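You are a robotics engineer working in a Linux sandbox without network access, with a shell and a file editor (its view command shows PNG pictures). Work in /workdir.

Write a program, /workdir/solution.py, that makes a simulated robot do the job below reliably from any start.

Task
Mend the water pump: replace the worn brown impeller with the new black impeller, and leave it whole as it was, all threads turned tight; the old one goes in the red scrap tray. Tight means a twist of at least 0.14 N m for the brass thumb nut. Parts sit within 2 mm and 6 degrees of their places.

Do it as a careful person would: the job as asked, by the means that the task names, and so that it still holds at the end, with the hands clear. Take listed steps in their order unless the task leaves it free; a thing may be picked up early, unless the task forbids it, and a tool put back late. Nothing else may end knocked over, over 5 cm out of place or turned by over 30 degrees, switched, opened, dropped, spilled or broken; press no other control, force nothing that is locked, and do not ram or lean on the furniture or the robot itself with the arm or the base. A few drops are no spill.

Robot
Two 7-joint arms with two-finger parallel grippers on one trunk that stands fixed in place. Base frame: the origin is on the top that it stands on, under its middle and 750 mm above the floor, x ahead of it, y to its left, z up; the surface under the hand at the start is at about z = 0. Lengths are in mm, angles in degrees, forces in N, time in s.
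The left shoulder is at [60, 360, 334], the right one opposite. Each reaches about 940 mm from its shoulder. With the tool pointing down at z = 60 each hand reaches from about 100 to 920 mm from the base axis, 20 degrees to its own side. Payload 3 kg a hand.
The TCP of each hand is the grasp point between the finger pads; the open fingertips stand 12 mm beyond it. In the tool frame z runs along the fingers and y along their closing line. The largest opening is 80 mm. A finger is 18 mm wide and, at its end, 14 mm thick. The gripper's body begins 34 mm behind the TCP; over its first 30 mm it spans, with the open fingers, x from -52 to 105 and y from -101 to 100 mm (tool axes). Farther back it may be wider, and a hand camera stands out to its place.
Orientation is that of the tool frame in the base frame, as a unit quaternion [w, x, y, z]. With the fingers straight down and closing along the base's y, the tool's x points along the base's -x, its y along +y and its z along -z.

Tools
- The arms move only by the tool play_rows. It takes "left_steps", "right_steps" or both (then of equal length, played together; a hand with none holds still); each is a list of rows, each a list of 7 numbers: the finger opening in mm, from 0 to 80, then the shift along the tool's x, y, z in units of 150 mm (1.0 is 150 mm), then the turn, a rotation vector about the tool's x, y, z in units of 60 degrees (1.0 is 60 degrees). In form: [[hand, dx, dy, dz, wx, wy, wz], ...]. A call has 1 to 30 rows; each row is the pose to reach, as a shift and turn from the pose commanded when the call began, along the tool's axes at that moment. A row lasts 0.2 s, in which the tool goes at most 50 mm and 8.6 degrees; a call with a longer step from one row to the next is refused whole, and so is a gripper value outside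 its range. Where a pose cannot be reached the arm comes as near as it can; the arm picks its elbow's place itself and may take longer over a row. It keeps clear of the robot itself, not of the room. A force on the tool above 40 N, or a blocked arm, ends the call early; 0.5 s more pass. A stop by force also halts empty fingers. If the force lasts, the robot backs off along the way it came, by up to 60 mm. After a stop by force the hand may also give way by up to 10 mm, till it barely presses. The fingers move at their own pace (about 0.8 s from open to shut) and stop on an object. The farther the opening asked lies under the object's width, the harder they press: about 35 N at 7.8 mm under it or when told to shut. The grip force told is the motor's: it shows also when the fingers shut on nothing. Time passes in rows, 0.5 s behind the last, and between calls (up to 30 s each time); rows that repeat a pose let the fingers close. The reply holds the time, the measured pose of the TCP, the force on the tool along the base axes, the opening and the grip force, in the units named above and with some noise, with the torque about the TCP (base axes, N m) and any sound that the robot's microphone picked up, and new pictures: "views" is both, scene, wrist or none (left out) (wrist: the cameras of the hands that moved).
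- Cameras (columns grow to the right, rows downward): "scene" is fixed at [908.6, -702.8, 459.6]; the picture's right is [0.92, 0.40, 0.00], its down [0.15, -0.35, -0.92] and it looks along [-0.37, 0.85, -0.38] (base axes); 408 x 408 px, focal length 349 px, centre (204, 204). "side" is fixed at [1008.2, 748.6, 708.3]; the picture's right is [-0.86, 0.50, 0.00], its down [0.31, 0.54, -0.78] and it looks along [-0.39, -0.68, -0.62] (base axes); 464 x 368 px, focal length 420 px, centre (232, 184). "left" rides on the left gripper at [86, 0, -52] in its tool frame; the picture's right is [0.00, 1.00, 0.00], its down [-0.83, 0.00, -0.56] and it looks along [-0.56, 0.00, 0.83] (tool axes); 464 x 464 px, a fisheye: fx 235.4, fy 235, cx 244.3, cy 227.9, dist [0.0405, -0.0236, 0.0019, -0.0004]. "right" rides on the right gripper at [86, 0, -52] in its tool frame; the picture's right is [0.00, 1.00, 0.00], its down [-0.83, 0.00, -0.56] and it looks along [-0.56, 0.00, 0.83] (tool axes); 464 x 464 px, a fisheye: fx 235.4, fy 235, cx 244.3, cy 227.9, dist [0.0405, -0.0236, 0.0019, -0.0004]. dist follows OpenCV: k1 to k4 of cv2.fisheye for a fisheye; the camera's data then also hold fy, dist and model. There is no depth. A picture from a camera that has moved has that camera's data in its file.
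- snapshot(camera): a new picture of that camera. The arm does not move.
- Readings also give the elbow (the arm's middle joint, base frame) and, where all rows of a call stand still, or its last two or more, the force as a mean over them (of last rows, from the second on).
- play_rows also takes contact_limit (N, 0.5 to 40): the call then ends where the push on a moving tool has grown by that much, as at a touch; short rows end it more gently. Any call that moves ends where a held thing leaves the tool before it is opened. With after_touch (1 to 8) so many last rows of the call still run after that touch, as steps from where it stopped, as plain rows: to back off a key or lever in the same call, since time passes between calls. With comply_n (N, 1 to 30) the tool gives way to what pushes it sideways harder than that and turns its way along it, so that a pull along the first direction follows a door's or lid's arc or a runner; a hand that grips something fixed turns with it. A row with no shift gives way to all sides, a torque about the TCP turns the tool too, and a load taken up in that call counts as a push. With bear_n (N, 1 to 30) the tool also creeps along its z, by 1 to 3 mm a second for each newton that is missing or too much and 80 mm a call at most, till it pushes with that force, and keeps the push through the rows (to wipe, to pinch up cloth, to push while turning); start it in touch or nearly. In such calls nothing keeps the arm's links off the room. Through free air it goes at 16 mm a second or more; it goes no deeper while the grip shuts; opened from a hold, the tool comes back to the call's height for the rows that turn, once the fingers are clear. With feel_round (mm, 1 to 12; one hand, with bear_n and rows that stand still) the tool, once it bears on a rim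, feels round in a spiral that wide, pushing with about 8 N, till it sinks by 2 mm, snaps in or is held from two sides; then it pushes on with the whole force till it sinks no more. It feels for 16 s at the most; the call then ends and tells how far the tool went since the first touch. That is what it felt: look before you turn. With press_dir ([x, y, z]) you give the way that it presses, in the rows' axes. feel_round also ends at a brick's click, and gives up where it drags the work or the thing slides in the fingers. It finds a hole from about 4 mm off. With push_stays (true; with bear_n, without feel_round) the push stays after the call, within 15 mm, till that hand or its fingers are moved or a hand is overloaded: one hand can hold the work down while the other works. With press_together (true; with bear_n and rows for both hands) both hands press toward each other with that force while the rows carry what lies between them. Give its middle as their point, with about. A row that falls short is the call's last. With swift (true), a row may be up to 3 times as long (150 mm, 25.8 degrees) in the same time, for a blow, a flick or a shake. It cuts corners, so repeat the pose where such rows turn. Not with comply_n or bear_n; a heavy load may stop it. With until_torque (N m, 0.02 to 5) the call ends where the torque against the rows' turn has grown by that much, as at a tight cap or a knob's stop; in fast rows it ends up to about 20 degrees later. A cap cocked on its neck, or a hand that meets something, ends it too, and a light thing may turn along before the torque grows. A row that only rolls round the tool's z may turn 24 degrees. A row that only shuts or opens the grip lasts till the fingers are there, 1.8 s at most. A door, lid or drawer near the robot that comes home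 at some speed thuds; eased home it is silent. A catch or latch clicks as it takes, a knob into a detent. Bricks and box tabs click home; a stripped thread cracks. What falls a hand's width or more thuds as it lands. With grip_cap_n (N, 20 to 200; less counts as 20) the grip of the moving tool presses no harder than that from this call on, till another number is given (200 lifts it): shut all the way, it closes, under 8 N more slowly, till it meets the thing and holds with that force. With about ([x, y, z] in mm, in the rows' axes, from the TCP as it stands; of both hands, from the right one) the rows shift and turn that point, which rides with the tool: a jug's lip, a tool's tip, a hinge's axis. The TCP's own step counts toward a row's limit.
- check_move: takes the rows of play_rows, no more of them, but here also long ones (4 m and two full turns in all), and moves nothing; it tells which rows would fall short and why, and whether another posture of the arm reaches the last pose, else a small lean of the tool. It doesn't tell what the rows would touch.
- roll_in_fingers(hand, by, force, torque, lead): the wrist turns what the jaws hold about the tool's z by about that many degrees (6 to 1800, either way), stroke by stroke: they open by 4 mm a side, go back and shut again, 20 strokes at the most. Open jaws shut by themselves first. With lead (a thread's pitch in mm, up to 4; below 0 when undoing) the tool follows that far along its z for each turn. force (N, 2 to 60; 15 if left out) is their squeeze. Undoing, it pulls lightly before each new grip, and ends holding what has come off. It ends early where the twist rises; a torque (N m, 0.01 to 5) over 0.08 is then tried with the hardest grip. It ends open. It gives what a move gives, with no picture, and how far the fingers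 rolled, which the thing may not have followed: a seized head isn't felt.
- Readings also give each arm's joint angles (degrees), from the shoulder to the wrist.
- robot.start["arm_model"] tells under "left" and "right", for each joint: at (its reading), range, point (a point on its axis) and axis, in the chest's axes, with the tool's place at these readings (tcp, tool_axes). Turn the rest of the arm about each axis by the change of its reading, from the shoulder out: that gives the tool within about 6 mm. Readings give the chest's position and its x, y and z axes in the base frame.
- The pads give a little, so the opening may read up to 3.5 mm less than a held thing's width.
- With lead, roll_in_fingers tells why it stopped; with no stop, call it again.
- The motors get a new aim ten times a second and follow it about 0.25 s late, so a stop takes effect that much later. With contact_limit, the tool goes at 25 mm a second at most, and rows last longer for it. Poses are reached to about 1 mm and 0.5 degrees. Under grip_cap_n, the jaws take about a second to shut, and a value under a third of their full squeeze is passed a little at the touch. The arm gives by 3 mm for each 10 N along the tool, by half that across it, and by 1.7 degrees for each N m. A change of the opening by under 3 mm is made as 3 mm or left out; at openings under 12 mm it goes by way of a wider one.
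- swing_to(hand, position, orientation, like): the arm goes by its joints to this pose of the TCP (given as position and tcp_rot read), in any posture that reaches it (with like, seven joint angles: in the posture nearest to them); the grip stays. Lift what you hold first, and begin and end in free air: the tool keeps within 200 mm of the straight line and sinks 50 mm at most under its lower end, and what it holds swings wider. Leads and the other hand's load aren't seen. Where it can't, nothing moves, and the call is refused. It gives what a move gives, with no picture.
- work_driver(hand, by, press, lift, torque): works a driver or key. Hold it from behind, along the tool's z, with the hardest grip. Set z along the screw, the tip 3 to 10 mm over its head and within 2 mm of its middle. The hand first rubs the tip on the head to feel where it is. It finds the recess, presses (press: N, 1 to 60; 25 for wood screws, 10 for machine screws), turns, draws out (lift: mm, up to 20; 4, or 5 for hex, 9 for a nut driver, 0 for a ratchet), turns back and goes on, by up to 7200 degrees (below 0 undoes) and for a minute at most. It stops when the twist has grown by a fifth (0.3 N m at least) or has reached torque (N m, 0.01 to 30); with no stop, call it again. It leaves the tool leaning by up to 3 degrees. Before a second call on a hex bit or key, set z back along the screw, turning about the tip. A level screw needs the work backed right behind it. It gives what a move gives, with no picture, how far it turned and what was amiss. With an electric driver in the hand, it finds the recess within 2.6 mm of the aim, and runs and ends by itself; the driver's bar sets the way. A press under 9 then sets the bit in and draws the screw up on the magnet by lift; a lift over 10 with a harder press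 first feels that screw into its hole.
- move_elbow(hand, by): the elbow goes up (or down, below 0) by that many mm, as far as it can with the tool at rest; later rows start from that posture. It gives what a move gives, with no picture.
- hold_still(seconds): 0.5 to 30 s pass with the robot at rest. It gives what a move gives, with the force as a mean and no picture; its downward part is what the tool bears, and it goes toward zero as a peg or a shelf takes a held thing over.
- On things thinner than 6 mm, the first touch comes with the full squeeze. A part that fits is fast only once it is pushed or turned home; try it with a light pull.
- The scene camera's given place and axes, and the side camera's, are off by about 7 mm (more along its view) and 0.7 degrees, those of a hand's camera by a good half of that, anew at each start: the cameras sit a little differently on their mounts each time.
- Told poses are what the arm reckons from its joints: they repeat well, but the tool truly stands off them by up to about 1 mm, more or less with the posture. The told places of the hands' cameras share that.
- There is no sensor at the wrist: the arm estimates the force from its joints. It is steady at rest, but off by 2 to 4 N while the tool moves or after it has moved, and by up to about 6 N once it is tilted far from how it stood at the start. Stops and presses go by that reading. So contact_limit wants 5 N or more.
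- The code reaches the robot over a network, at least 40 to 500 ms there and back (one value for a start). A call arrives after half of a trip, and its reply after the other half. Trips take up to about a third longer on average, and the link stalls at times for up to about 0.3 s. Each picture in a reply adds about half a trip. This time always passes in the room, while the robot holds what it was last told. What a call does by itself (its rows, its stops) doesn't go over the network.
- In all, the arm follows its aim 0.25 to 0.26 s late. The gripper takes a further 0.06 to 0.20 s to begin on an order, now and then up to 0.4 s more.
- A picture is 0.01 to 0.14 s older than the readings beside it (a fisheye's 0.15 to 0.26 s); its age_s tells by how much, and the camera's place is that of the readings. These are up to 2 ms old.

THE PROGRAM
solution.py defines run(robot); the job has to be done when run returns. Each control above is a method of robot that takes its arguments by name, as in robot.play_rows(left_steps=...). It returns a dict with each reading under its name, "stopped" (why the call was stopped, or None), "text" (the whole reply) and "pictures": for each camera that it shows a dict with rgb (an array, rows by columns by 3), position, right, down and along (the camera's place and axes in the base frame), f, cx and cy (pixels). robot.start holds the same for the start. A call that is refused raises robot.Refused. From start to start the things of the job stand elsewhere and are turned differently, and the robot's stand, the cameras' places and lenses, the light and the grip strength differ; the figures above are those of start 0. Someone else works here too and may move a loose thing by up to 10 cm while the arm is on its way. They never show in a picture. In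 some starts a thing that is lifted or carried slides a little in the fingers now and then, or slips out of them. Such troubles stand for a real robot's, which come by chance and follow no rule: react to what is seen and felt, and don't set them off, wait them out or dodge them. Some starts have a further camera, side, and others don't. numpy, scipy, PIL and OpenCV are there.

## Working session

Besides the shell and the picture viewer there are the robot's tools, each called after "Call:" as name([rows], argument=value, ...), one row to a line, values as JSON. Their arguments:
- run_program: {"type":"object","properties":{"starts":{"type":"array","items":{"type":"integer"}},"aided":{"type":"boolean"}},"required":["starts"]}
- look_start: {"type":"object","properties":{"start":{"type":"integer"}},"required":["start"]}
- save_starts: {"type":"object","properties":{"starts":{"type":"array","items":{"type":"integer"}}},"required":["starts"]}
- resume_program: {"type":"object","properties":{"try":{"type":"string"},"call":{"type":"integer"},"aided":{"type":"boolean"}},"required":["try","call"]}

Start 0 reads:
t: 0.0
left_position: [482.1, 436.4, 307.7]
left_tcp_rot: [0.0, 0.0, 1.0, 0.0]
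left_force: [0.0, 0.0, 0.0]
left_ft_torque: [0.0, 0.0, 0.0]
left_gripper_width: 80.1
left_gripper_force: 0.0
left_joint angles: [-10.9, -18.9, 0.6, 142.7, 0.2, 56.2, -10.4]
left_elbow: [37.0, 355.0, 660.0]
right_position: [484.3, -27.8, 372.0]
right_tcp_rot: [0.0, 0.0, 1.0, 0.0]
right_force: [0.0, 0.0, 0.0]
right_ft_torque: [0.0, 0.0, 0.0]
right_gripper_width: 80.1
right_gripper_force: 0.0
right_joint angles: [32.6, -3.1, 5.3, 116.2, 0.3, 66.9, 37.8]
right_elbow: [110.8, -318.9, 653.9]
chest position: [0.0, 0.0, 333.8]
chest axes: [[1.0, 0.0, 0.0], [0.0, 1.0, 0.0], [0.0, 0.0, 1.0]]
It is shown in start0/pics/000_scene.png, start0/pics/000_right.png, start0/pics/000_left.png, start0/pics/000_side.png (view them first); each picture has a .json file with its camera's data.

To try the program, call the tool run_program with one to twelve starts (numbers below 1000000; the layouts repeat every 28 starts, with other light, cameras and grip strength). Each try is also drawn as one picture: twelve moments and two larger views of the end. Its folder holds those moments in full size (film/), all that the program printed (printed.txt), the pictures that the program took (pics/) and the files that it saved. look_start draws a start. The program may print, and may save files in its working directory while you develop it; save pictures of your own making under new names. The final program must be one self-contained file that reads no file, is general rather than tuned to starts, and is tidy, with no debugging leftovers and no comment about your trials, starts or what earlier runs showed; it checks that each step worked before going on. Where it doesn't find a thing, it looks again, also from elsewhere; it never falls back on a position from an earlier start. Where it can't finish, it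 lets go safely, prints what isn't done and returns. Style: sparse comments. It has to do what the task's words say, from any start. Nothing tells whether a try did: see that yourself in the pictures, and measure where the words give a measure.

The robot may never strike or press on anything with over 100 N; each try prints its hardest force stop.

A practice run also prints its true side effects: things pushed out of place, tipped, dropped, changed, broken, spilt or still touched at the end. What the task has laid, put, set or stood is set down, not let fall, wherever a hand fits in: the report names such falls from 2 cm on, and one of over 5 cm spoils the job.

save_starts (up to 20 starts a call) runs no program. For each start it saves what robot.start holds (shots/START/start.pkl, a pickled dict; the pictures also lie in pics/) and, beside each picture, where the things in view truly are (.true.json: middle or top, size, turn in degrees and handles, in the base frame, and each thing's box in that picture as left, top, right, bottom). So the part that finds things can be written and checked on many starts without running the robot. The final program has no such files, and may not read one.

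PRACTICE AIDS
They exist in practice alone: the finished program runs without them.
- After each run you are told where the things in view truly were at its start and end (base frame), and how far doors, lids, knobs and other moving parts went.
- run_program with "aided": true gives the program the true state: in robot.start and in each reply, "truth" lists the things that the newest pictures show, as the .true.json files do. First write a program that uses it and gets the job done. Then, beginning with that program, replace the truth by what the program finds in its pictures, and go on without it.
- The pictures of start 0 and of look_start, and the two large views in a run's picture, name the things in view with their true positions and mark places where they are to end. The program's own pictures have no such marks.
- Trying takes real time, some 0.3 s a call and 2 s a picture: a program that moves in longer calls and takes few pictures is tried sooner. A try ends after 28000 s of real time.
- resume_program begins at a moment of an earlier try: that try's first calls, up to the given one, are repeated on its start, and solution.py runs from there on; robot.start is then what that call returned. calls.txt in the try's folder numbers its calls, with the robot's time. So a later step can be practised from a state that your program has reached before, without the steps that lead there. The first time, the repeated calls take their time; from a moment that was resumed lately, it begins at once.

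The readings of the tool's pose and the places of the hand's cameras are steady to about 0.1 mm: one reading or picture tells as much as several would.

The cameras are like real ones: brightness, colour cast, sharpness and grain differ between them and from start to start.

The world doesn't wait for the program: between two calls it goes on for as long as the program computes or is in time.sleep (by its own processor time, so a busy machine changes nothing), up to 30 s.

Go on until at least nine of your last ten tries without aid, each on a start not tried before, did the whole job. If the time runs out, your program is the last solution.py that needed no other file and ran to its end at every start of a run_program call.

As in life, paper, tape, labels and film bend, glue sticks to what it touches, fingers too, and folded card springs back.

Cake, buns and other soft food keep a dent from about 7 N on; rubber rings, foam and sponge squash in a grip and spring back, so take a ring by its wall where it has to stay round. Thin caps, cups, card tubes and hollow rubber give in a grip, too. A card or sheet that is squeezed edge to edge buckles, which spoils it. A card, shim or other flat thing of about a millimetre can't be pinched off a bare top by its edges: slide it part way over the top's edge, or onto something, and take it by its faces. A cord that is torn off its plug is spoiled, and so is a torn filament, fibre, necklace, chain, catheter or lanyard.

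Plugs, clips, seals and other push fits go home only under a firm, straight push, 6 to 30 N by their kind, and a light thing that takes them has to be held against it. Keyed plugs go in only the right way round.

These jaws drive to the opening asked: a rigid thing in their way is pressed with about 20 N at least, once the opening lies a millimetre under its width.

```bash
cd /workdir; ls -laR . | head -50; cat start0/pics/*.json; nproc; free -g; python3 -V; pip list 2>/dev/null
```

```text
.:
total 16
drwxr-xr-x  4 agent agent 4096 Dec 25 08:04 .
drwxr-xr-x 22 root  root  4096 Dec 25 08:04 ..
drwxr-xr-x  2 agent agent 4096 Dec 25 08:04 pics
drwxr-xr-x  3 agent agent 4096 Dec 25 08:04 start0

./pics:
total 8
drwxr-xr-x 2 agent agent 4096 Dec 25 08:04 .
drwxr-xr-x 4 agent agent 4096 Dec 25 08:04 ..

./start0:
total 12
drwxr-xr-x 3 agent agent 4096 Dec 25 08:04 .
drwxr-xr-x 4 agent agent 4096 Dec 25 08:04 ..
drwxr-xr-x 2 agent agent 4096 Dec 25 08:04 pics

./start0/pics:
total 1216
drwxr-xr-x 2 agent agent   4096 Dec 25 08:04 .
drwxr-xr-x 3 agent agent   4096 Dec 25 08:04 ..
-rw-r--r-- 1 agent agent    268 Jan  1  1970 000_left.json
-rw-r--r-- 1 agent agent 340645 Jan  1  1970 000_left.png
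-rw-r--r-- 1 agent agent    269 Jan  1  1970 000_right.json
-rw-r--r-- 1 agent agent 280398 Jan  1  1970 000_right.png
-rw-r--r-- 1 agent agent    194 Jan  1  1970 000_scene.json
-rw-r--r-- 1 agent agent 294423 Jan  1  1970 000_scene.png
-rw-r--r-- 1 agent agent    193 Jan  1  1970 000_side.json
-rw-r--r-- 1 agent agent 295708 Jan  1  1970 000_side.png
{"position": [395.4, 436.1, 359.2], "right": [-0.0001, 1.0, 0.0014], "down": [0.827, -0.0007, 0.5622], "along": [0.5622, 0.0012, -0.827], "f": 235.4, "cx": 244.3, "cy": 227.9, "fy": 235.0, "dist": [0.0405, -0.0236, 0.0019, -0.0004], "model": "fisheye", "age_s": 0.186}{"position": [398.7, -28.1, 424.3], "right": [0.0002, 1.0, 0.0015], "down": [0.8271, -0.0009, 0.5622], "along": [0.5622, 0.0012, -0.8271], "f": 235.4, "cx": 244.3, "cy": 227.9, "fy": 235.0, "dist": [0.0405, -0.0236, 0.0019, -0.0004], "model": "fisheye", "age_s": 0.209}{"position": [908.6, -702.8, 459.6], "right": [0.9166, 0.3998, 0.0], "down": [0.1523, -0.3492, -0.9246], "along": [-0.3696, 0.8475, -0.381], "f": 348.8, "cx": 204.0, "cy": 204.0, "age_s": 0.023}{"position": [1008.2, 748.6, 708.3], "right": [-0.865, 0.5017, 0.0], "down": [0.3114, 0.537, -0.784], "along": [-0.3933, -0.6782, -0.6207], "f": 420.3, "cx": 232.0, "cy": 184.0, "age_s": 0.041}2
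               total        used        free      shared  buff/cache   available
Mem:               3           0           3           0           0           3
Swap:              0           0           0
Python 3.13.15
```

View /workdir/start0/pics/000_scene.png

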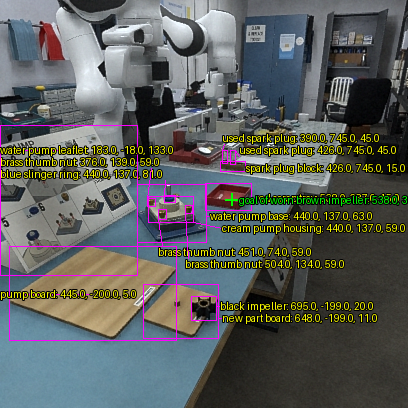

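View /workdir/start0/pics/000_right.png

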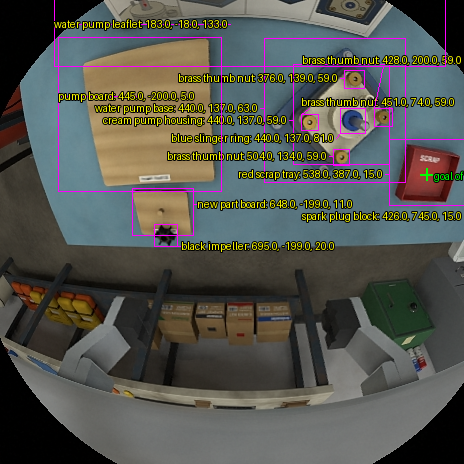

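View /workdir/start0/pics/000_left.png

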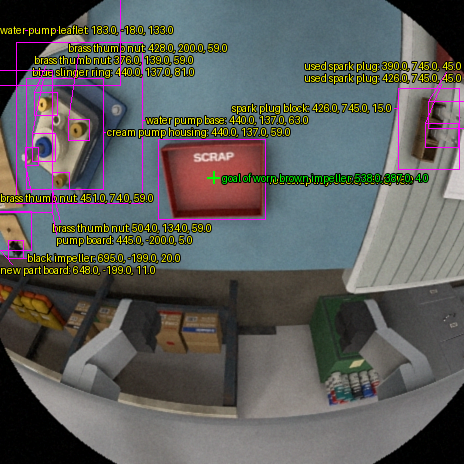

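View /workdir/start0/pics/000_side.png

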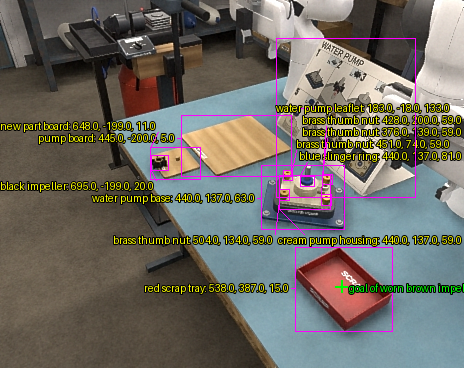

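Call:
save_starts(starts=[0,1,2,3,4,5,6,7,8,9,10,11,12,13,14,15,16,17,18,19])

```text
shots/0: start.pkl, pics/000_scene.true.json, pics/000_right.true.json, pics/000_left.true.json, pics/000_side.true.json
shots/1: start.pkl, pics/000_scene.true.json, pics/000_right.true.json, pics/000_left.true.json, pics/000_side.true.json
shots/2: start.pkl, pics/000_scene.true.json, pics/000_right.true.json, pics/000_left.true.json, pics/000_side.true.json
shots/3: start.pkl, pics/000_scene.true.json, pics/000_right.true.json, pics/000_left.true.json, pics/000_side.true.json
shots/4: start.pkl, pics/000_scene.true.json, pics/000_right.true.json, pics/000_left.true.json, pics/000_side.true.json
shots/5: start.pkl, pics/000_scene.true.json, pics/000_right.true.json, pics/000_left.true.json, pics/000_side.true.json
shots/6: start.pkl, pics/000_scene.true.json, pics/000_right.true.json, pics/000_left.true.json, pics/000_side.true.json
shots/7: start.pkl, pics/000_scene.true.json, pics/000_right.true.json, pics/000_left.true.json, pics/000_side.true.json
shots/8: start.pkl, pics/000_scene.true.json, pics/000_right.true.json, pics/000_left.true.json, pics/000_side.true.json
shots/9: start.pkl, pics/000_scene.true.json, pics/000_right.true.json, pics/000_left.true.json, pics/000_side.true.json
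shots/10: start.pkl, pics/000_scene.true.json, pics/000_right.true.json, pics/000_left.true.json, pics/000_side.true.json
shots/11: start.pkl, pics/000_scene.true.json, pics/000_right.true.json, pics/000_left.true.json, pics/000_side.true.json
shots/12: start.pkl, pics/000_scene.true.json, pics/000_right.true.json, pics/000_left.true.json, pics/000_side.true.json
shots/13: start.pkl, pics/000_scene.true.json, pics/000_right.true.json, pics/000_left.true.json, pics/000_side.true.json
shots/14: start.pkl, pics/000_scene.true.json, pics/000_right.true.json, pics/000_left.true.json, pics/000_side.true.json
shots/15: start.pkl, pics/000_scene.true.json, pics/000_right.true.json, pics/000_left.true.json, pics/000_side.true.json
shots/16: start.pkl, pics/000_scene.true.json, pics/000_right.true.json, pics/000_left.true.json, pics/000_side.true.json
shots/17: start.pkl, pics/000_scene.true.json, pics/000_right.true.json, pics/000_left.true.json, pics/000_side.true.json
shots/18: start.pkl, pics/000_scene.true.json, pics/000_right.true.json, pics/000_left.true.json, pics/000_side.true.json
shots/19: start.pkl, pics/000_scene.true.json, pics/000_right.true.json, pics/000_left.true.json, pics/000_side.true.json
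```

Call:
save_starts(starts=[20,21,22,23,24,25,26,27])

```text
shots/20: start.pkl, pics/000_scene.true.json, pics/000_right.true.json, pics/000_left.true.json, pics/000_side.true.json
shots/21: start.pkl, pics/000_scene.true.json, pics/000_right.true.json, pics/000_left.true.json, pics/000_side.true.json
shots/22: start.pkl, pics/000_scene.true.json, pics/000_right.true.json, pics/000_left.true.json, pics/000_side.true.json
shots/23: start.pkl, pics/000_scene.true.json, pics/000_right.true.json, pics/000_left.true.json, pics/000_side.true.json
shots/24: start.pkl, pics/000_scene.true.json, pics/000_right.true.json, pics/000_left.true.json, pics/000_side.true.json
shots/25: start.pkl, pics/000_scene.true.json, pics/000_right.true.json, pics/000_left.true.json, pics/000_side.true.json
shots/26: start.pkl, pics/000_scene.true.json, pics/000_right.true.json, pics/000_left.true.json, pics/000_side.true.json
shots/27: start.pkl, pics/000_scene.true.json, pics/000_right.true.json, pics/000_left.true.json, pics/000_side.true.json
```

```bash
cd /workdir; ls -R shots/0; cat shots/0/pics/000_right.true.json; echo; python3 -c "
import pickle
s=pickle.load(open('shots/0/start.pkl','rb'))
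for k,v in s.items():
    if k=='pictures':
        for c,p in v.items(): print(c,{a:(b if a!='rgb' else b.shape) for a,b in p.items()})
    else: print(k,':',v)
"; python3 -c "
import numpy, scipy, cv2, PIL; print(numpy.__version__, scipy.__version__, cv2.__version__, PIL.__version__)
try:
    import matplotlib; print(matplotlib.__version__)
except Exception as e: print(e)
"
```

```text
shots/0:
pics
start.pkl

shots/0/pics:
000_left.json
000_left.png
000_left.true.json
000_right.json
000_right.png
000_right.true.json
000_scene.json
000_scene.png
000_scene.true.json
000_side.json
000_side.png
000_side.true.json
{"time_s": 0.0, "things": [{"name": "water pump base", "centre": [440.0, 137.0, 63.0], "size": [200.0, 150.0, 125.0], "yaw": 139.0, "tilt": 0, "foot_top_z": [0.0, 125.0], "box": [264, 38, 405, 182]}, {"name": "black impeller", "centre": [695.0, -199.0, 20.0], "size": [43.0, 48.0, 22.0], "yaw": -130.0, "tilt": 0, "foot_top_z": [9.0, 31.0], "box": [154, 224, 177, 246]}, {"name": "cream pump housing", "centre": [440.0, 137.0, 59.0], "size": [122.0, 102.0, 34.0], "yaw": 139.0, "tilt": 0, "foot_top_z": [42.0, 76.0], "box": [293, 64, 389, 164]}, {"name": "blue slinger ring", "centre": [440.0, 137.0, 81.0], "size": [32.0, 32.0, 10.0], "yaw": 139.0, "tilt": 0, "foot_top_z": [76.0, 86.0], "box": [340, 108, 365, 133]}, {"name": "brass thumb nut", "centre": [451.0, 74.0, 59.0], "size": [22.0, 22.0, 20.0], "yaw": 139.0, "tilt": 0, "foot_top_z": [49.0, 69.0], "box": [301, 114, 318, 130]}, {"name": "brass thumb nut", "centre": [376.0, 139.0, 59.0], "size": [22.0, 22.0, 20.0], "yaw": 139.0, "tilt": 0, "foot_top_z": [49.0, 69.0], "box": [344, 70, 364, 88]}, {"name": "brass thumb nut", "centre": [504.0, 134.0, 59.0], "size": [22.0, 22.0, 20.0], "yaw": 139.0, "tilt": 0, "foot_top_z":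 [49.0, 69.0], "box": [333, 149, 349, 165]}, {"name": "brass thumb nut", "centre": [428.0, 200.0, 59.0], "size": [22.0, 22.0, 20.0], "yaw": 139.0, "tilt": 0, "foot_top_z": [49.0, 69.0], "box": [374, 108, 392, 126]}, {"name": "red scrap tray", "top": [538.0, 387.0, 4.0], "size": [142.0, 112.0], "yaw": 91.0}, {"name": "red scrap tray", "centre": [538.0, 387.0, 15.0], "size": [150.0, 120.0, 30.0], "yaw": 91.0, "tilt": 0, "foot_top_z": [0.0, 30.0], "box": [389, 139, 465, 205]}, {"name": "pump board", "centre": [445.0, -200.0, 5.0], "size": [240.0, 260.0, 9.0], "yaw": 90.0, "tilt": 0, "foot_top_z": [0.0, 9.0], "box": [58, 37, 221, 191]}, {"name": "water pump leaflet", "centre": [183.0, -18.0, 133.0], "size": [420.0, 193.0, 265.0], "yaw": 88.0, "tilt": 0, "foot_top_z": [0.0, 265.0], "box": [54, -14, 445, 66]}, {"name": "used spark plug", "centre": [426.0, 745.0, 45.0], "size": [24.0, 21.0, 81.0], "yaw": 0.0, "tilt": 0, "foot_top_z": [4.0, 85.0]}, {"name": "used spark plug", "centre": [390.0, 745.0, 45.0], "size": [24.0, 21.0, 81.0], "yaw": 0.0, "tilt": 0, "foot_top_z": [4.0, 85.0]}, {"name": "spark plug block", "centre": [426.0, 745.0, 15.0], "size": [108.0, 36.0, 30.0], "yaw": 0.0, "tilt": 0, "foot_top_z": [0.0, 30.0], "box": [496, 141, 512, 175]}, {"name": "new part board", "centre": [648.0, -199.0, 11.0], "size": [120.0, 110.0, 21.0], "yaw": 88.0, "tilt": 0, "foot_top_z": [0.0, 21.0], "box": [132, 188, 193, 235]}]}
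stopped : None
text : t: 0.0
left_position: [482.1, 436.4, 307.7]
left_tcp_rot: [0.0, 0.0, 1.0, 0.0]
left_force: [0.0, 0.0, 0.0]
left_ft_torque: [0.0, 0.0, 0.0]
left_gripper_width: 80.1
left_gripper_force: 0.0
left_joint angles: [-10.9, -18.9, 0.6, 142.7, 0.2, 56.2, -10.4]
left_elbow: [37.0, 355.0, 660.0]
right_position: [484.3, -27.8, 372.0]
right_tcp_rot: [0.0, 0.0, 1.0, 0.0]
right_force: [0.0, 0.0, 0.0]
right_ft_torque: [0.0, 0.0, 0.0]
right_gripper_width: 80.1
right_gripper_force: 0.0
right_joint angles: [32.6, -3.1, 5.3, 116.2, 0.3, 66.9, 37.8]
right_elbow: [110.8, -318.9, 653.9]
chest position: [0.0, 0.0, 333.8]
chest axes: [[1.0, 0.0, 0.0], [0.0, 1.0, 0.0], [0.0, 0.0, 1.0]]
t : 0.0
left_position : [482.1, 436.4, 307.7]
left_tcp_rot : [0.0, 0.0, 1.0, 0.0]
left_force : [0.0, 0.0, 0.0]
left_ft_torque : [0.0, 0.0, 0.0]
left_gripper_width : 80.1
left_gripper_force : 0.0
left_joint angles : [-10.9, -18.9, 0.6, 142.7, 0.2, 56.2, -10.4]
left_elbow : [37.0, 355.0, 660.0]
right_position : [484.3, -27.8, 372.0]
right_tcp_rot : [0.0, 0.0, 1.0, 0.0]
right_force : [0.0, 0.0, 0.0]
right_ft_torque : [0.0, 0.0, 0.0]
right_gripper_width : 80.1
right_gripper_force : 0.0
right_joint angles : [32.6, -3.1, 5.3, 116.2, 0.3, 66.9, 37.8]
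right_elbow : [110.8, -318.9, 653.9]
chest position : [0.0, 0.0, 333.8]
chest axes : [[1.0, 0.0, 0.0], [0.0, 1.0, 0.0], [0.0, 0.0, 1.0]]
scene {'position': array([ 908.6, -702.8,  459.6]), 'right': array([0.9166, 0.3998, 0.    ]), 'down': array([ 0.1523, -0.3492, -0.9246]), 'along': array([-0.3696,  0.8475, -0.381 ]), 'f': 348.8, 'cx': 204.0, 'cy': 204.0, 'age_s': 0.023, 'rgb': (408, 408, 3)}
right {'position': array([398.7, -28.1, 424.3]), 'right': array([2.0e-04, 1.0e+00, 1.5e-03]), 'down': array([ 0.8271, -0.0009,  0.5622]), 'along': array([ 0.5622,  0.0012, -0.8271]), 'f': 235.4, 'cx': 244.3, 'cy': 227.9, 'fy': 235.0, 'dist': array([ 0.0405, -0.0236,  0.0019, -0.0004]), 'model': 'fisheye', 'age_s': 0.209, 'rgb': (464, 464, 3)}
left {'position': array([395.4, 436.1, 359.2]), 'right': array([-1.0e-04,  1.0e+00,  1.4e-03]), 'down': array([ 8.270e-01, -7.000e-04,  5.622e-01]), 'along': array([ 0.5622,  0.0012, -0.827 ]), 'f': 235.4, 'cx': 244.3, 'cy': 227.9, 'fy': 235.0, 'dist': array([ 0.0405, -0.0236,  0.0019, -0.0004]), 'model': 'fisheye', 'age_s': 0.186, 'rgb': (464, 464, 3)}
side {'position': array([1008.2,  748.6,  708.3]), 'right': array([-0.865 ,  0.5017,  0.    ]), 'down': array([ 0.3114,  0.537 , -0.784 ]), 'along': array([-0.3933, -0.6782, -0.6207]), 'f': 420.3, 'cx': 232.0, 'cy': 184.0, 'age_s': 0.041, 'rgb': (368, 464, 3)}
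arm_model : {'left': {'at': [-10.88, -18.86, 0.61, 142.66, 0.22, 56.17, -10.43], 'range': [[-164.0, 164.0], [-99.0, 99.0], [-164.0, 164.0], [6.0, 174.0], [-164.0, 164.0], [-33.0, 179.0], [-209.0, 119.0]], 'point': [[60.0, 360.0, 0.0], [60.0, 360.0, 0.0], [-40.3, 340.7, 299.1], [36.5, 354.6, 325.7], [395.5, 420.4, 180.6], [395.5, 420.4, 180.6], [482.1, 436.3, 73.7]], 'axis': [[0.0, 0.0, -1.0], [-0.1887, 0.982, 0.0], [0.3174, 0.061, -0.9463], [-0.1789, 0.9839, 0.0034], [-0.8172, -0.1505, 0.5564], [-0.1811, 0.9835, 0.0002], [-0.0004, -0.0002, 1.0]], 'slides': [False, False, False, False, False, False, False], 'tcp': [482.2, 436.4, -26.3], 'tool_axes': [[-1.0, 0.0, -0.0004], [0.0, 1.0, 0.0002], [0.0004, 0.0002, -1.0]]}, 'right': {'at': [32.59, -3.11, 5.34, 116.2, 0.32, 66.87, 37.81], 'range': [[-164.0, 164.0], [-99.0, 99.0], [-164.0, 164.0], [6.0, 174.0], [-164.0, 164.0], [-33.0, 179.0], [-209.0, 119.0]], 'point': [[60.0, -360.0, 0.0], [60.0, -360.0, 0.0], [45.6, -369.2, 315.6], [110.5, -318.6, 320.0], [414.9, -81.8, 245.2], [414.9, -81.8, 245.2], [484.4, -27.9, 138.2]], 'axis': [[0.0, 0.0, 1.0], [-0.5387, 0.8425, 0.0], [-0.0457, -0.0292, 0.9985], [-0.6147, 0.7887, -0.005], [0.7267, 0.5638, -0.3925], [-0.613, 0.7901, 0.0], [0.0003, 0.0003, -1.0]], 'slides': [False, False, False, False, False, False, False], 'tcp': [484.5, -27.8, 38.2], 'tool_axes': [[-1.0, 0.0001, -0.0003], [0.0001, 1.0, 0.0003], [0.0003, 0.0003, -1.0]]}}
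2.3.5 1.16.1 4.12.0 12.3.0
No module named 'matplotlib'
```

```bash
cd /workdir; cat > tab.py <<'E'
import json,glob,pickle
for s in range(28):
    d={}
    for f in glob.glob(f'shots/{s}/pics/*.true.json'):
        for t in json.load(open(f))['things']:
            if 'centre' in t: d[(t['name'],tuple(t['centre']))]=t
    st=pickle.load(open(f'shots/{s}/start.pkl','rb'))
    print('==',s,list(st['pictures']),st['left_position'],st['right_position'],st['chest position'], st['left_tcp_rot'], st['right_tcp_rot'])
    for k in sorted(d):
        t=d[k]; print('   ',t['name'],t['centre'],t['size'],t['yaw'],t['tilt'],t['foot_top_z'])
E
python3 tab.py | head -150
```

```text
== 0 ['scene', 'right', 'left', 'side'] [482.1, 436.4, 307.7] [484.3, -27.8, 372.0] [0.0, 0.0, 333.8] [0.0, 0.0, 1.0, 0.0] [0.0, 0.0, 1.0, 0.0]
    black impeller [695.0, -199.0, 20.0] [43.0, 48.0, 22.0] -130.0 0 [9.0, 31.0]
    blue slinger ring [440.0, 137.0, 81.0] [32.0, 32.0, 10.0] 139.0 0 [76.0, 86.0]
    brass thumb nut [376.0, 139.0, 59.0] [22.0, 22.0, 20.0] 139.0 0 [49.0, 69.0]
    brass thumb nut [428.0, 200.0, 59.0] [22.0, 22.0, 20.0] 139.0 0 [49.0, 69.0]
    brass thumb nut [451.0, 74.0, 59.0] [22.0, 22.0, 20.0] 139.0 0 [49.0, 69.0]
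    brass thumb nut [504.0, 134.0, 59.0] [22.0, 22.0, 20.0] 139.0 0 [49.0, 69.0]
    cream pump housing [440.0, 137.0, 59.0] [122.0, 102.0, 34.0] 139.0 0 [42.0, 76.0]
    new part board [648.0, -199.0, 11.0] [120.0, 110.0, 21.0] 88.0 0 [0.0, 21.0]
    pump board [445.0, -200.0, 5.0] [240.0, 260.0, 9.0] 90.0 0 [0.0, 9.0]
    red scrap tray [538.0, 387.0, 15.0] [150.0, 120.0, 30.0] 91.0 0 [0.0, 30.0]
    spark plug block [426.0, 745.0, 15.0] [108.0, 36.0, 30.0] 0.0 0 [0.0, 30.0]
    used spark plug [390.0, 745.0, 45.0] [24.0, 21.0, 81.0] 0.0 0 [4.0, 85.0]
    used spark plug [426.0, 745.0, 45.0] [24.0, 21.0, 81.0] 0.0 0 [4.0, 85.0]
    water pump base [440.0, 137.0, 63.0] [200.0, 150.0, 125.0] 139.0 0 [0.0, 125.0]
    water pump leaflet [183.0, -18.0, 133.0] [420.0, 193.0, 265.0] 88.0 0 [0.0, 265.0]
== 1 ['scene', 'right', 'left', 'side'] [616.7, 303.8, 384.5] [603.9, -254.7, 321.6] [-0.1, -0.1, 334.0] [0.001, 0.0, 1.0, 0.0] [0.0, 0.0, 1.0, 0.0]
    black impeller [709.0, -316.0, 18.0] [43.0, 48.0, 22.0] -79.0 18 [-1.0, 37.0]
    blue slinger ring [408.0, -4.0, 81.0] [32.0, 32.0, 10.0] 73.0 0 [76.0, 86.0]
    brass thumb nut [355.0, -40.0, 59.0] [22.0, 22.0, 20.0] 73.0 0 [49.0, 69.0]
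    brass thumb nut [385.0, 55.0, 59.0] [22.0, 22.0, 20.0] 73.0 0 [49.0, 69.0]
    brass thumb nut [432.0, -64.0, 59.0] [22.0, 22.0, 20.0] 73.0 0 [49.0, 69.0]
    brass thumb nut [461.0, 31.0, 59.0] [22.0, 22.0, 20.0] 73.0 0 [49.0, 69.0]
    cream pump housing [408.0, -4.0, 59.0] [122.0, 102.0, 34.0] 73.0 0 [42.0, 76.0]
    new part board [645.0, -295.0, 11.0] [120.0, 110.0, 21.0] 90.0 0 [0.0, 21.0]
    pump board [445.0, -300.0, 5.0] [240.0, 260.0, 9.0] 90.0 0 [0.0, 9.0]
    red scrap tray [550.0, 316.0, 15.0] [150.0, 120.0, 30.0] 91.0 0 [0.0, 30.0]
    water pump base [408.0, -4.0, 63.0] [200.0, 150.0, 125.0] 73.0 0 [0.0, 125.0]
== 2 ['scene', 'right', 'left', 'side'] [511.4, 176.9, 359.5] [501.5, -176.1, 392.2] [-0.1, -0.1, 333.9] [0.0, 0.0, 1.0, 0.0] [-0.001, 0.0, 1.0, 0.0]
    black impeller [697.0, -334.0, 20.0] [43.0, 48.0, 22.0] 68.0 0 [9.0, 31.0]
    blue slinger ring [456.0, 7.0, 81.0] [32.0, 32.0, 10.0] 26.0 0 [76.0, 86.0]
    brass thumb nut [394.0, 21.0, 59.0] [22.0, 22.0, 20.0] 26.0 0 [49.0, 69.0]
    brass thumb nut [429.0, -51.0, 59.0] [22.0, 22.0, 20.0] 26.0 0 [49.0, 69.0]
    brass thumb nut [484.0, 64.0, 59.0] [22.0, 22.0, 20.0] 26.0 0 [49.0, 69.0]
    brass thumb nut [519.0, -7.0, 59.0] [22.0, 22.0, 20.0] 26.0 0 [49.0, 69.0]
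    cream pump housing [456.0, 7.0, 59.0] [122.0, 102.0, 34.0] 26.0 0 [42.0, 76.0]
    new part board [645.0, -295.0, 11.0] [120.0, 110.0, 21.0] 90.0 0 [0.0, 21.0]
    pump board [445.0, -300.0, 5.0] [240.0, 260.0, 9.0] 90.0 0 [0.0, 9.0]
    red scrap tray [563.0, 305.0, 15.0] [150.0, 120.0, 30.0] 87.0 0 [0.0, 30.0]
    water pump base [456.0, 7.0, 63.0] [200.0, 150.0, 125.0] 26.0 0 [0.0, 125.0]
== 3 ['scene', 'right', 'left', 'side'] [522.7, 314.9, 358.1] [514.0, -118.5, 344.3] [0.2, -0.1, 334.0] [0.0, 0.0, 1.0, 0.0] [0.0, 0.0, 1.0, 0.0]
    black impeller [691.0, -207.0, 20.0] [43.0, 48.0, 22.0] -74.0 0 [9.0, 31.0]
    blue slinger ring [458.0, 127.0, 81.0] [32.0, 32.0, 10.0] 46.0 0 [76.0, 86.0]
    brass thumb nut [394.0, 119.0, 59.0] [22.0, 22.0, 20.0] 46.0 0 [49.0, 69.0]
    brass thumb nut [452.0, 63.0, 59.0] [22.0, 22.0, 20.0] 46.0 0 [49.0, 69.0]
    brass thumb nut [464.0, 190.0, 59.0] [22.0, 22.0, 20.0] 46.0 0 [49.0, 69.0]
    brass thumb nut [522.0, 135.0, 59.0] [22.0, 22.0, 20.0] 46.0 0 [49.0, 69.0]
    cream pump housing [458.0, 127.0, 59.0] [122.0, 102.0, 34.0] 46.0 0 [42.0, 76.0]
    new part board [657.0, -195.0, 11.0] [120.0, 110.0, 21.0] 88.0 0 [0.0, 21.0]
    pump board [445.0, -200.0, 5.0] [240.0, 260.0, 9.0] 90.0 0 [0.0, 9.0]
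    red scrap tray [543.0, 355.0, 15.0] [150.0, 120.0, 30.0] 92.0 0 [0.0, 30.0]
    water pump base [458.0, 127.0, 63.0] [200.0, 150.0, 125.0] 46.0 0 [0.0, 125.0]
    water pump leaflet [165.0, -7.0, 133.0] [420.0, 193.0, 265.0] 90.0 0 [0.0, 265.0]
== 4 ['scene', 'right', 'left', 'side'] [562.4, 307.0, 395.9] [560.0, -240.1, 348.0] [-0.1, -0.0, 334.0] [-0.001, 0.0, 1.0, 0.0] [0.0, 0.0, 1.0, 0.0]
    black impeller [696.0, -263.0, 20.0] [43.0, 48.0, 22.0] 24.0 0 [9.0, 31.0]
    blue slinger ring [546.0, 16.0, 81.0] [32.0, 32.0, 10.0] 163.0 0 [76.0, 86.0]
    brass thumb nut [486.0, -8.0, 59.0] [22.0, 22.0, 20.0] 163.0 0 [49.0, 69.0]
    brass thumb nut [510.0, 69.0, 59.0] [22.0, 22.0, 20.0] 163.0 0 [49.0, 69.0]
    brass thumb nut [582.0, -36.0, 59.0] [22.0, 22.0, 20.0] 163.0 0 [49.0, 69.0]
    brass thumb nut [605.0, 40.0, 59.0] [22.0, 22.0, 20.0] 163.0 0 [49.0, 69.0]
    cream pump housing [546.0, 16.0, 59.0] [122.0, 102.0, 34.0] 163.0 0 [42.0, 76.0]
    new part board [645.0, -295.0, 11.0] [120.0, 110.0, 21.0] 90.0 0 [0.0, 21.0]
    pump board [445.0, -300.0, 5.0] [240.0, 260.0, 9.0] 90.0 0 [0.0, 9.0]
    red scrap tray [542.0, 287.0, 15.0] [150.0, 120.0, 30.0] 92.0 0 [0.0, 30.0]
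    water pump base [546.0, 16.0, 63.0] [200.0, 150.0, 125.0] 163.0 0 [0.0, 125.0]
== 5 ['scene', 'right', 'left', 'side'] [513.0, 256.5, 313.4] [487.0, -212.7, 377.2] [0.1, -0.2, 333.9] [0.0, -0.001, 1.0, 0.0] [0.0, 0.0, 1.0, -0.001]
    black impeller [709.0, -291.0, 20.0] [43.0, 48.0, 22.0] -85.0 0 [9.0, 31.0]
    blue slinger ring [517.0, 7.0, 81.0] [32.0, 32.0, 10.0] 102.0 0 [76.0, 86.0]
    brass thumb nut [467.0, 47.0, 59.0] [22.0, 22.0, 20.0] 102.0 0 [49.0, 69.0]
    brass thumb nut [489.0, -51.0, 59.0] [22.0, 22.0, 20.0] 102.0 0 [49.0, 69.0]
    brass thumb nut [545.0, 64.0, 59.0] [22.0, 22.0, 20.0] 102.0 0 [49.0, 69.0]
    brass thumb nut [567.0, -33.0, 59.0] [22.0, 22.0, 20.0] 102.0 0 [49.0, 69.0]
    cream pump housing [517.0, 7.0, 59.0] [122.0, 102.0, 34.0] 102.0 0 [42.0, 76.0]
    new part board [662.0, -334.0, 11.0] [120.0, 110.0, 21.0] 84.0 0 [0.0, 21.0]
    pump board [445.0, -350.0, 5.0] [240.0, 260.0, 9.0] 90.0 0 [0.0, 9.0]
    red scrap tray [552.0, 231.0, 15.0] [150.0, 120.0, 30.0] 89.0 0 [0.0, 30.0]
    used spark plug [426.0, 595.0, 45.0] [24.0, 21.0, 81.0] 0.0 0 [4.0, 85.0]
    water pump base [517.0, 7.0, 63.0] [200.0, 150.0, 125.0] 102.0 0 [0.0, 125.0]
== 6 ['scene', 'right', 'left', 'side'] [515.3, 357.5, 327.1] [661.7, -212.1, 326.2] [0.0, -0.1, 334.0] [0.0, 0.0, 1.0, 0.0] [0.0, 0.0, 1.0, 0.0]
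    black impeller [708.0, -255.0, 11.0] [43.0, 48.0, 22.0] 84.0 0 [0.0, 22.0]
    blue slinger ring [574.0, 108.0, 81.0] [32.0, 32.0, 10.0] 113.0 0 [76.0, 86.0]
    brass thumb nut [518.0, 139.0, 59.0] [22.0, 22.0, 20.0] 113.0 0 [49.0, 69.0]
    brass thumb nut [556.0, 47.0, 59.0] [22.0, 22.0, 20.0] 113.0 0 [49.0, 69.0]
    brass thumb nut [592.0, 170.0, 59.0] [22.0, 22.0, 20.0] 113.0 0 [49.0, 69.0]
    brass thumb nut [630.0, 78.0, 59.0] [22.0, 22.0, 20.0] 113.0 0 [49.0, 69.0]
    cream pump housing [574.0, 108.0, 59.0] [122.0, 102.0, 34.0] 113.0 0 [42.0, 76.0]
    new part board [660.0, -170.0, 11.0] [120.0, 110.0, 21.0] 96.0 0 [0.0, 21.0]
    pump board [445.0, -200.0, 5.0] [240.0, 260.0, 9.0] 90.0 0 [0.0, 9.0]
    red scrap tray [535.0, 394.0, 15.0] [150.0, 120.0, 30.0] 91.0 0 [0.0, 30.0]
    water pump base [574.0, 108.0, 63.0] [200.0, 150.0, 125.0] 113.0 0 [0.0, 125.0]
== 7 ['scene', 'right', 'left', 'side'] [529.6, 382.9, 383.9] [596.6, -130.4, 372.5] [0.0, -0.2, 333.9] [0.0, 0.0, 1.0, 0.0] [0.0, 0.0, 1.0, 0.0]
    black impeller [677.0, -282.0, 19.0] [43.0, 48.0, 22.0] -106.0 24 [0.0, 38.0]
    blue slinger ring [448.0, 95.0, 81.0] [32.0, 32.0, 10.0] 101.0 0 [76.0, 86.0]
    brass thumb nut [399.0, 137.0, 59.0] [22.0, 22.0, 20.0] 101.0 0 [49.0, 69.0]
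    brass thumb nut [418.0, 39.0, 59.0] [22.0, 22.0, 20.0] 101.0 0 [49.0, 69.0]
    brass thumb nut [478.0, 152.0, 59.0] [22.0, 22.0, 20.0] 101.0 0 [49.0, 69.0]
    brass thumb nut [497.0, 54.0, 59.0] [22.0, 22.0, 20.0] 101.0 0 [49.0, 69.0]
    cream pump housing [448.0, 95.0, 59.0] [122.0, 102.0, 34.0] 101.0 0 [42.0, 76.0]
    new part board [660.0, -212.0, 11.0] [120.0, 110.0, 21.0] 78.0 0 [0.0, 21.0]
    pump board [445.0, -250.0, 5.0] [240.0, 260.0, 9.0] 90.0 0 [0.0, 9.0]
    red scrap tray [533.0, 389.0, 15.0] [150.0, 120.0, 30.0] 92.0 0 [0.0, 30.0]
    water pump base [448.0, 95.0, 63.0] [200.0, 150.0, 125.0] 101.0 0 [0.0, 125.0]
== 8 ['scene', 'right', 'left', 'side'] [539.5, 227.6, 414.7] [504.3, -160.2, 342.2] [-0.0, -0.0, 334.0] [0.0, 0.0, 1.0, 0.0] [0.0, 0.0, 1.0, 0.0]
    black impeller [599.0, -242.0, 18.0] [43.0, 48.0, 22.0] 33.0 18 [0.0, 36.0]
    blue slinger ring [440.0, -27.0, 81.0] [32.0, 32.0, 10.0] 131.0 0 [76.0, 86.0]
    brass thumb nut [377.0, -15.0, 59.0] [22.0, 22.0, 20.0] 131.0 0 [49.0, 69.0]
    brass thumb nut [438.0, 37.0, 59.0] [22.0, 22.0, 20.0] 131.0 0 [49.0, 69.0]
    brass thumb nut [442.0, -91.0, 59.0] [22.0, 22.0, 20.0] 131.0 0 [49.0, 69.0]
    brass thumb nut [503.0, -39.0, 59.0] [22.0, 22.0, 20.0] 131.0 0 [49.0, 69.0]
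    cream pump housing [440.0, -27.0, 59.0] [122.0, 102.0, 34.0] 131.0 0 [42.0, 76.0]
    new part board [652.0, -307.0, 11.0] [120.0, 110.0, 21.0] 88.0 0 [0.0, 21.0]
    pump board [445.0, -300.0, 5.0] [240.0, 260.0, 9.0] 90.0 0 [0.0, 9.0]
    red scrap tray [560.0, 315.0, 15.0] [150.0, 120.0, 30.0] 88.0 0 [0.0, 30.0]
    water pump base [440.0, -27.0, 63.0] [200.0, 150.0, 125.0] 131.0 0 [0.0, 125.0]
    water pump leaflet [173.0, 3.0, 133.0] [420.0, 193.0, 265.0] 94.0 0 [0.0, 265.0]
== 9 ['scene', 'right', 'left', 'side'] [566.2, 234.6, 370.0] [620.7, -223.5, 360.6] [-0.1, -0.1, 334.0] [-0.001, 0.0, 1.0, -0.001] [0.001, -0.002, 1.0, -0.001]
    black impeller [690.0, -240.0, 20.0] [43.0, 48.0, 22.0] 2.0 0 [9.0, 31.0]
    blue slinger ring [501.0, -29.0, 81.0] [32.0, 32.0, 10.0] 97.0 0 [76.0, 86.0]
    brass thumb nut [455.0, 15.0, 59.0] [22.0, 22.0, 20.0] 97.0 0 [49.0, 69.0]
    brass thumb nut [468.0, -84.0, 59.0] [22.0, 22.0, 20.0] 97.0 0 [49.0, 69.0]
    brass thumb nut [534.0, 26.0, 59.0] [22.0, 22.0, 20.0] 97.0 0 [49.0, 69.0]
    brass thumb nut [547.0, -74.0, 59.0] [22.0, 22.0, 20.0] 97.0 0 [49.0, 69.0]
    cream pump housing [501.0, -29.0, 59.0] [122.0, 102.0, 34.0] 97.0 0 [42.0, 76.0]
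    new part board [646.0, -284.0, 11.0] [120.0, 110.0, 21.0] 90.0 0 [0.0, 21.0]
    pump board [445.0, -300.0, 5.0] [240.0, 260.0, 9.0] 90.0 0 [0.0, 9.0]
    red scrap tray [539.0, 283.0, 15.0] [150.0, 120.0, 30.0] 91.0 0 [0.0, 30.0]
    water pump base [501.0, -29.0, 63.0] [200.0, 150.0, 125.0] 97.0 0 [0.0, 125.0]
== 10 ['scene', 'right', 'left', 'side'] [489.1, 208.2, 399.7] [563.1, -268.2, 368.2] [-0.0, -0.0, 334.1] [0.001, 0.0, 1.0, 0.0] [0.0, 0.0, 1.0, 0.0]
    black impeller [706.0, -317.0, 19.0] [43.0, 48.0, 22.0] 131.0 21 [-3.0, 40.0]
    blue slinger ring [505.0, -11.0, 81.0] [32.0, 32.0, 10.0] 97.0 0 [76.0, 86.0]
    brass thumb nut [459.0, 34.0, 59.0] [22.0, 22.0, 20.0] 97.0 0 [49.0, 69.0]
    brass thumb nut [472.0, -65.0, 59.0] [22.0, 22.0, 20.0] 97.0 0 [49.0, 69.0]
    brass thumb nut [538.0, 44.0, 59.0] [22.0, 22.0, 20.0] 97.0 0 [49.0, 69.0]
    brass thumb nut [551.0, -55.0, 59.0] [22.0, 22.0, 20.0] 97.0 0 [49.0, 69.0]
    cream pump housing [505.0, -11.0, 59.0] [122.0, 102.0, 34.0] 97.0 0 [42.0, 76.0]
    new part board [645.0, -295.0, 11.0] [120.0, 110.0, 21.0] 90.0 0 [0.0, 21.0]
    pump board [445.0, -300.0, 5.0] [240.0, 260.0, 9.0] 90.0 0 [0.0, 9.0]
    red scrap tray [547.0, 266.0, 15.0] [150.0, 120.0, 30.0] 90.0 0 [0.0, 30.0]
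    water pump base [505.0, -11.0, 63.0] [200.0, 150.0, 125.0] 97.0 0 [0.0, 125.0]
== 11 ['scene', 'right', 'left', 'side'] [520.5, 198.5, 343.8] [501.9, -158.0, 368.2] [-0.0, -0.0, 334.1] [-0.001, 0.0, 1.0, 0.0] [0.0, 0.0, 1.0, 0.0]
    black impeller [697.0, -293.0, 20.0] [43.0, 48.0, 22.0] 75.0 0 [9.0, 31.0]
    blue slinger ring [457.0, 31.0, 81.0] [32.0, 32.0, 10.0] 68.0 0 [76.0, 86.0]
    brass thumb nut [401.0, 0.0, 59.0] [22.0, 22.0, 20.0] 68.0 0 [49.0, 69.0]
    brass thumb nut [439.0, 92.0, 59.0] [22.0, 22.0, 20.0] 68.0 0 [49.0, 69.0]
    brass thumb nut [475.0, -31.0, 59.0] [22.0, 22.0, 20.0] 68.0 0 [49.0, 69.0]
    brass thumb nut [513.0, 62.0, 59.0] [22.0, 22.0, 20.0] 68.0 0 [49.0, 69.0]
    cream pump housing [457.0, 31.0, 59.0] [122.0, 102.0, 34.0] 68.0 0 [42.0, 76.0]
    new part board [645.0, -295.0, 11.0] [120.0, 110.0, 21.0] 90.0 0 [0.0, 21.0]
    pump board [445.0, -300.0, 5.0] [240.0, 260.0, 9.0] 90.0 0 [0.0, 9.0]
    red scrap tray [551.0, 270.0, 15.0] [150.0, 120.0, 30.0] 89.0 0 [0.0, 30.0]Traceback (most recent call last):
  File "/workdir/tab.py", line 8, in <module>
    print('==',s,list(st['pictures']),st['left_position'],st['right_position'],st['chest position'], st['left_tcp_rot'], st['right_tcp_rot'])
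    ~~~~~^^^^^^^^^^^^^^^^^^^^^^^^^^^^^^^^^^^^^^^^^^^^^^^^^^^^^^^^^^^^^^^^^^^^^^^^^^^^^^^^^^^^^^^^^^^^^^^^^^^^^^^^^^^^^^^^^^^^^^^^^^^^^^^^^^^^
BrokenPipeError: [Errno 32] Broken pipe
```

```bash
cd /workdir; mkdir -p tmp; python3 -c "
import pickle,cv2,numpy as np
for cam in ['scene','right','left','side']:
  for part in range(2):
    ims=[]
    for s in range(part*12,part*12+12):
        st=pickle.load(open(f'shots/{s}/start.pkl','rb'))
        im=np.zeros((464,464,3),np.uint8)
        if cam in st['pictures']:
            r=st['pictures'][cam]['rgb'][:464,:464]
            im[:r.shape[0],:r.shape[1]]=r
        cv2.putText(im,str(s),(5,25),0,0.8,(255,255,0),2)
        ims.append(im)
    M=np.vstack([np.hstack(ims[i*4:i*4+4]) for i in range(3)])
    cv2.imwrite(f'tmp/m_{cam}{part}.png',M[:,:,::-1])
"
```

```text
(no output)
```

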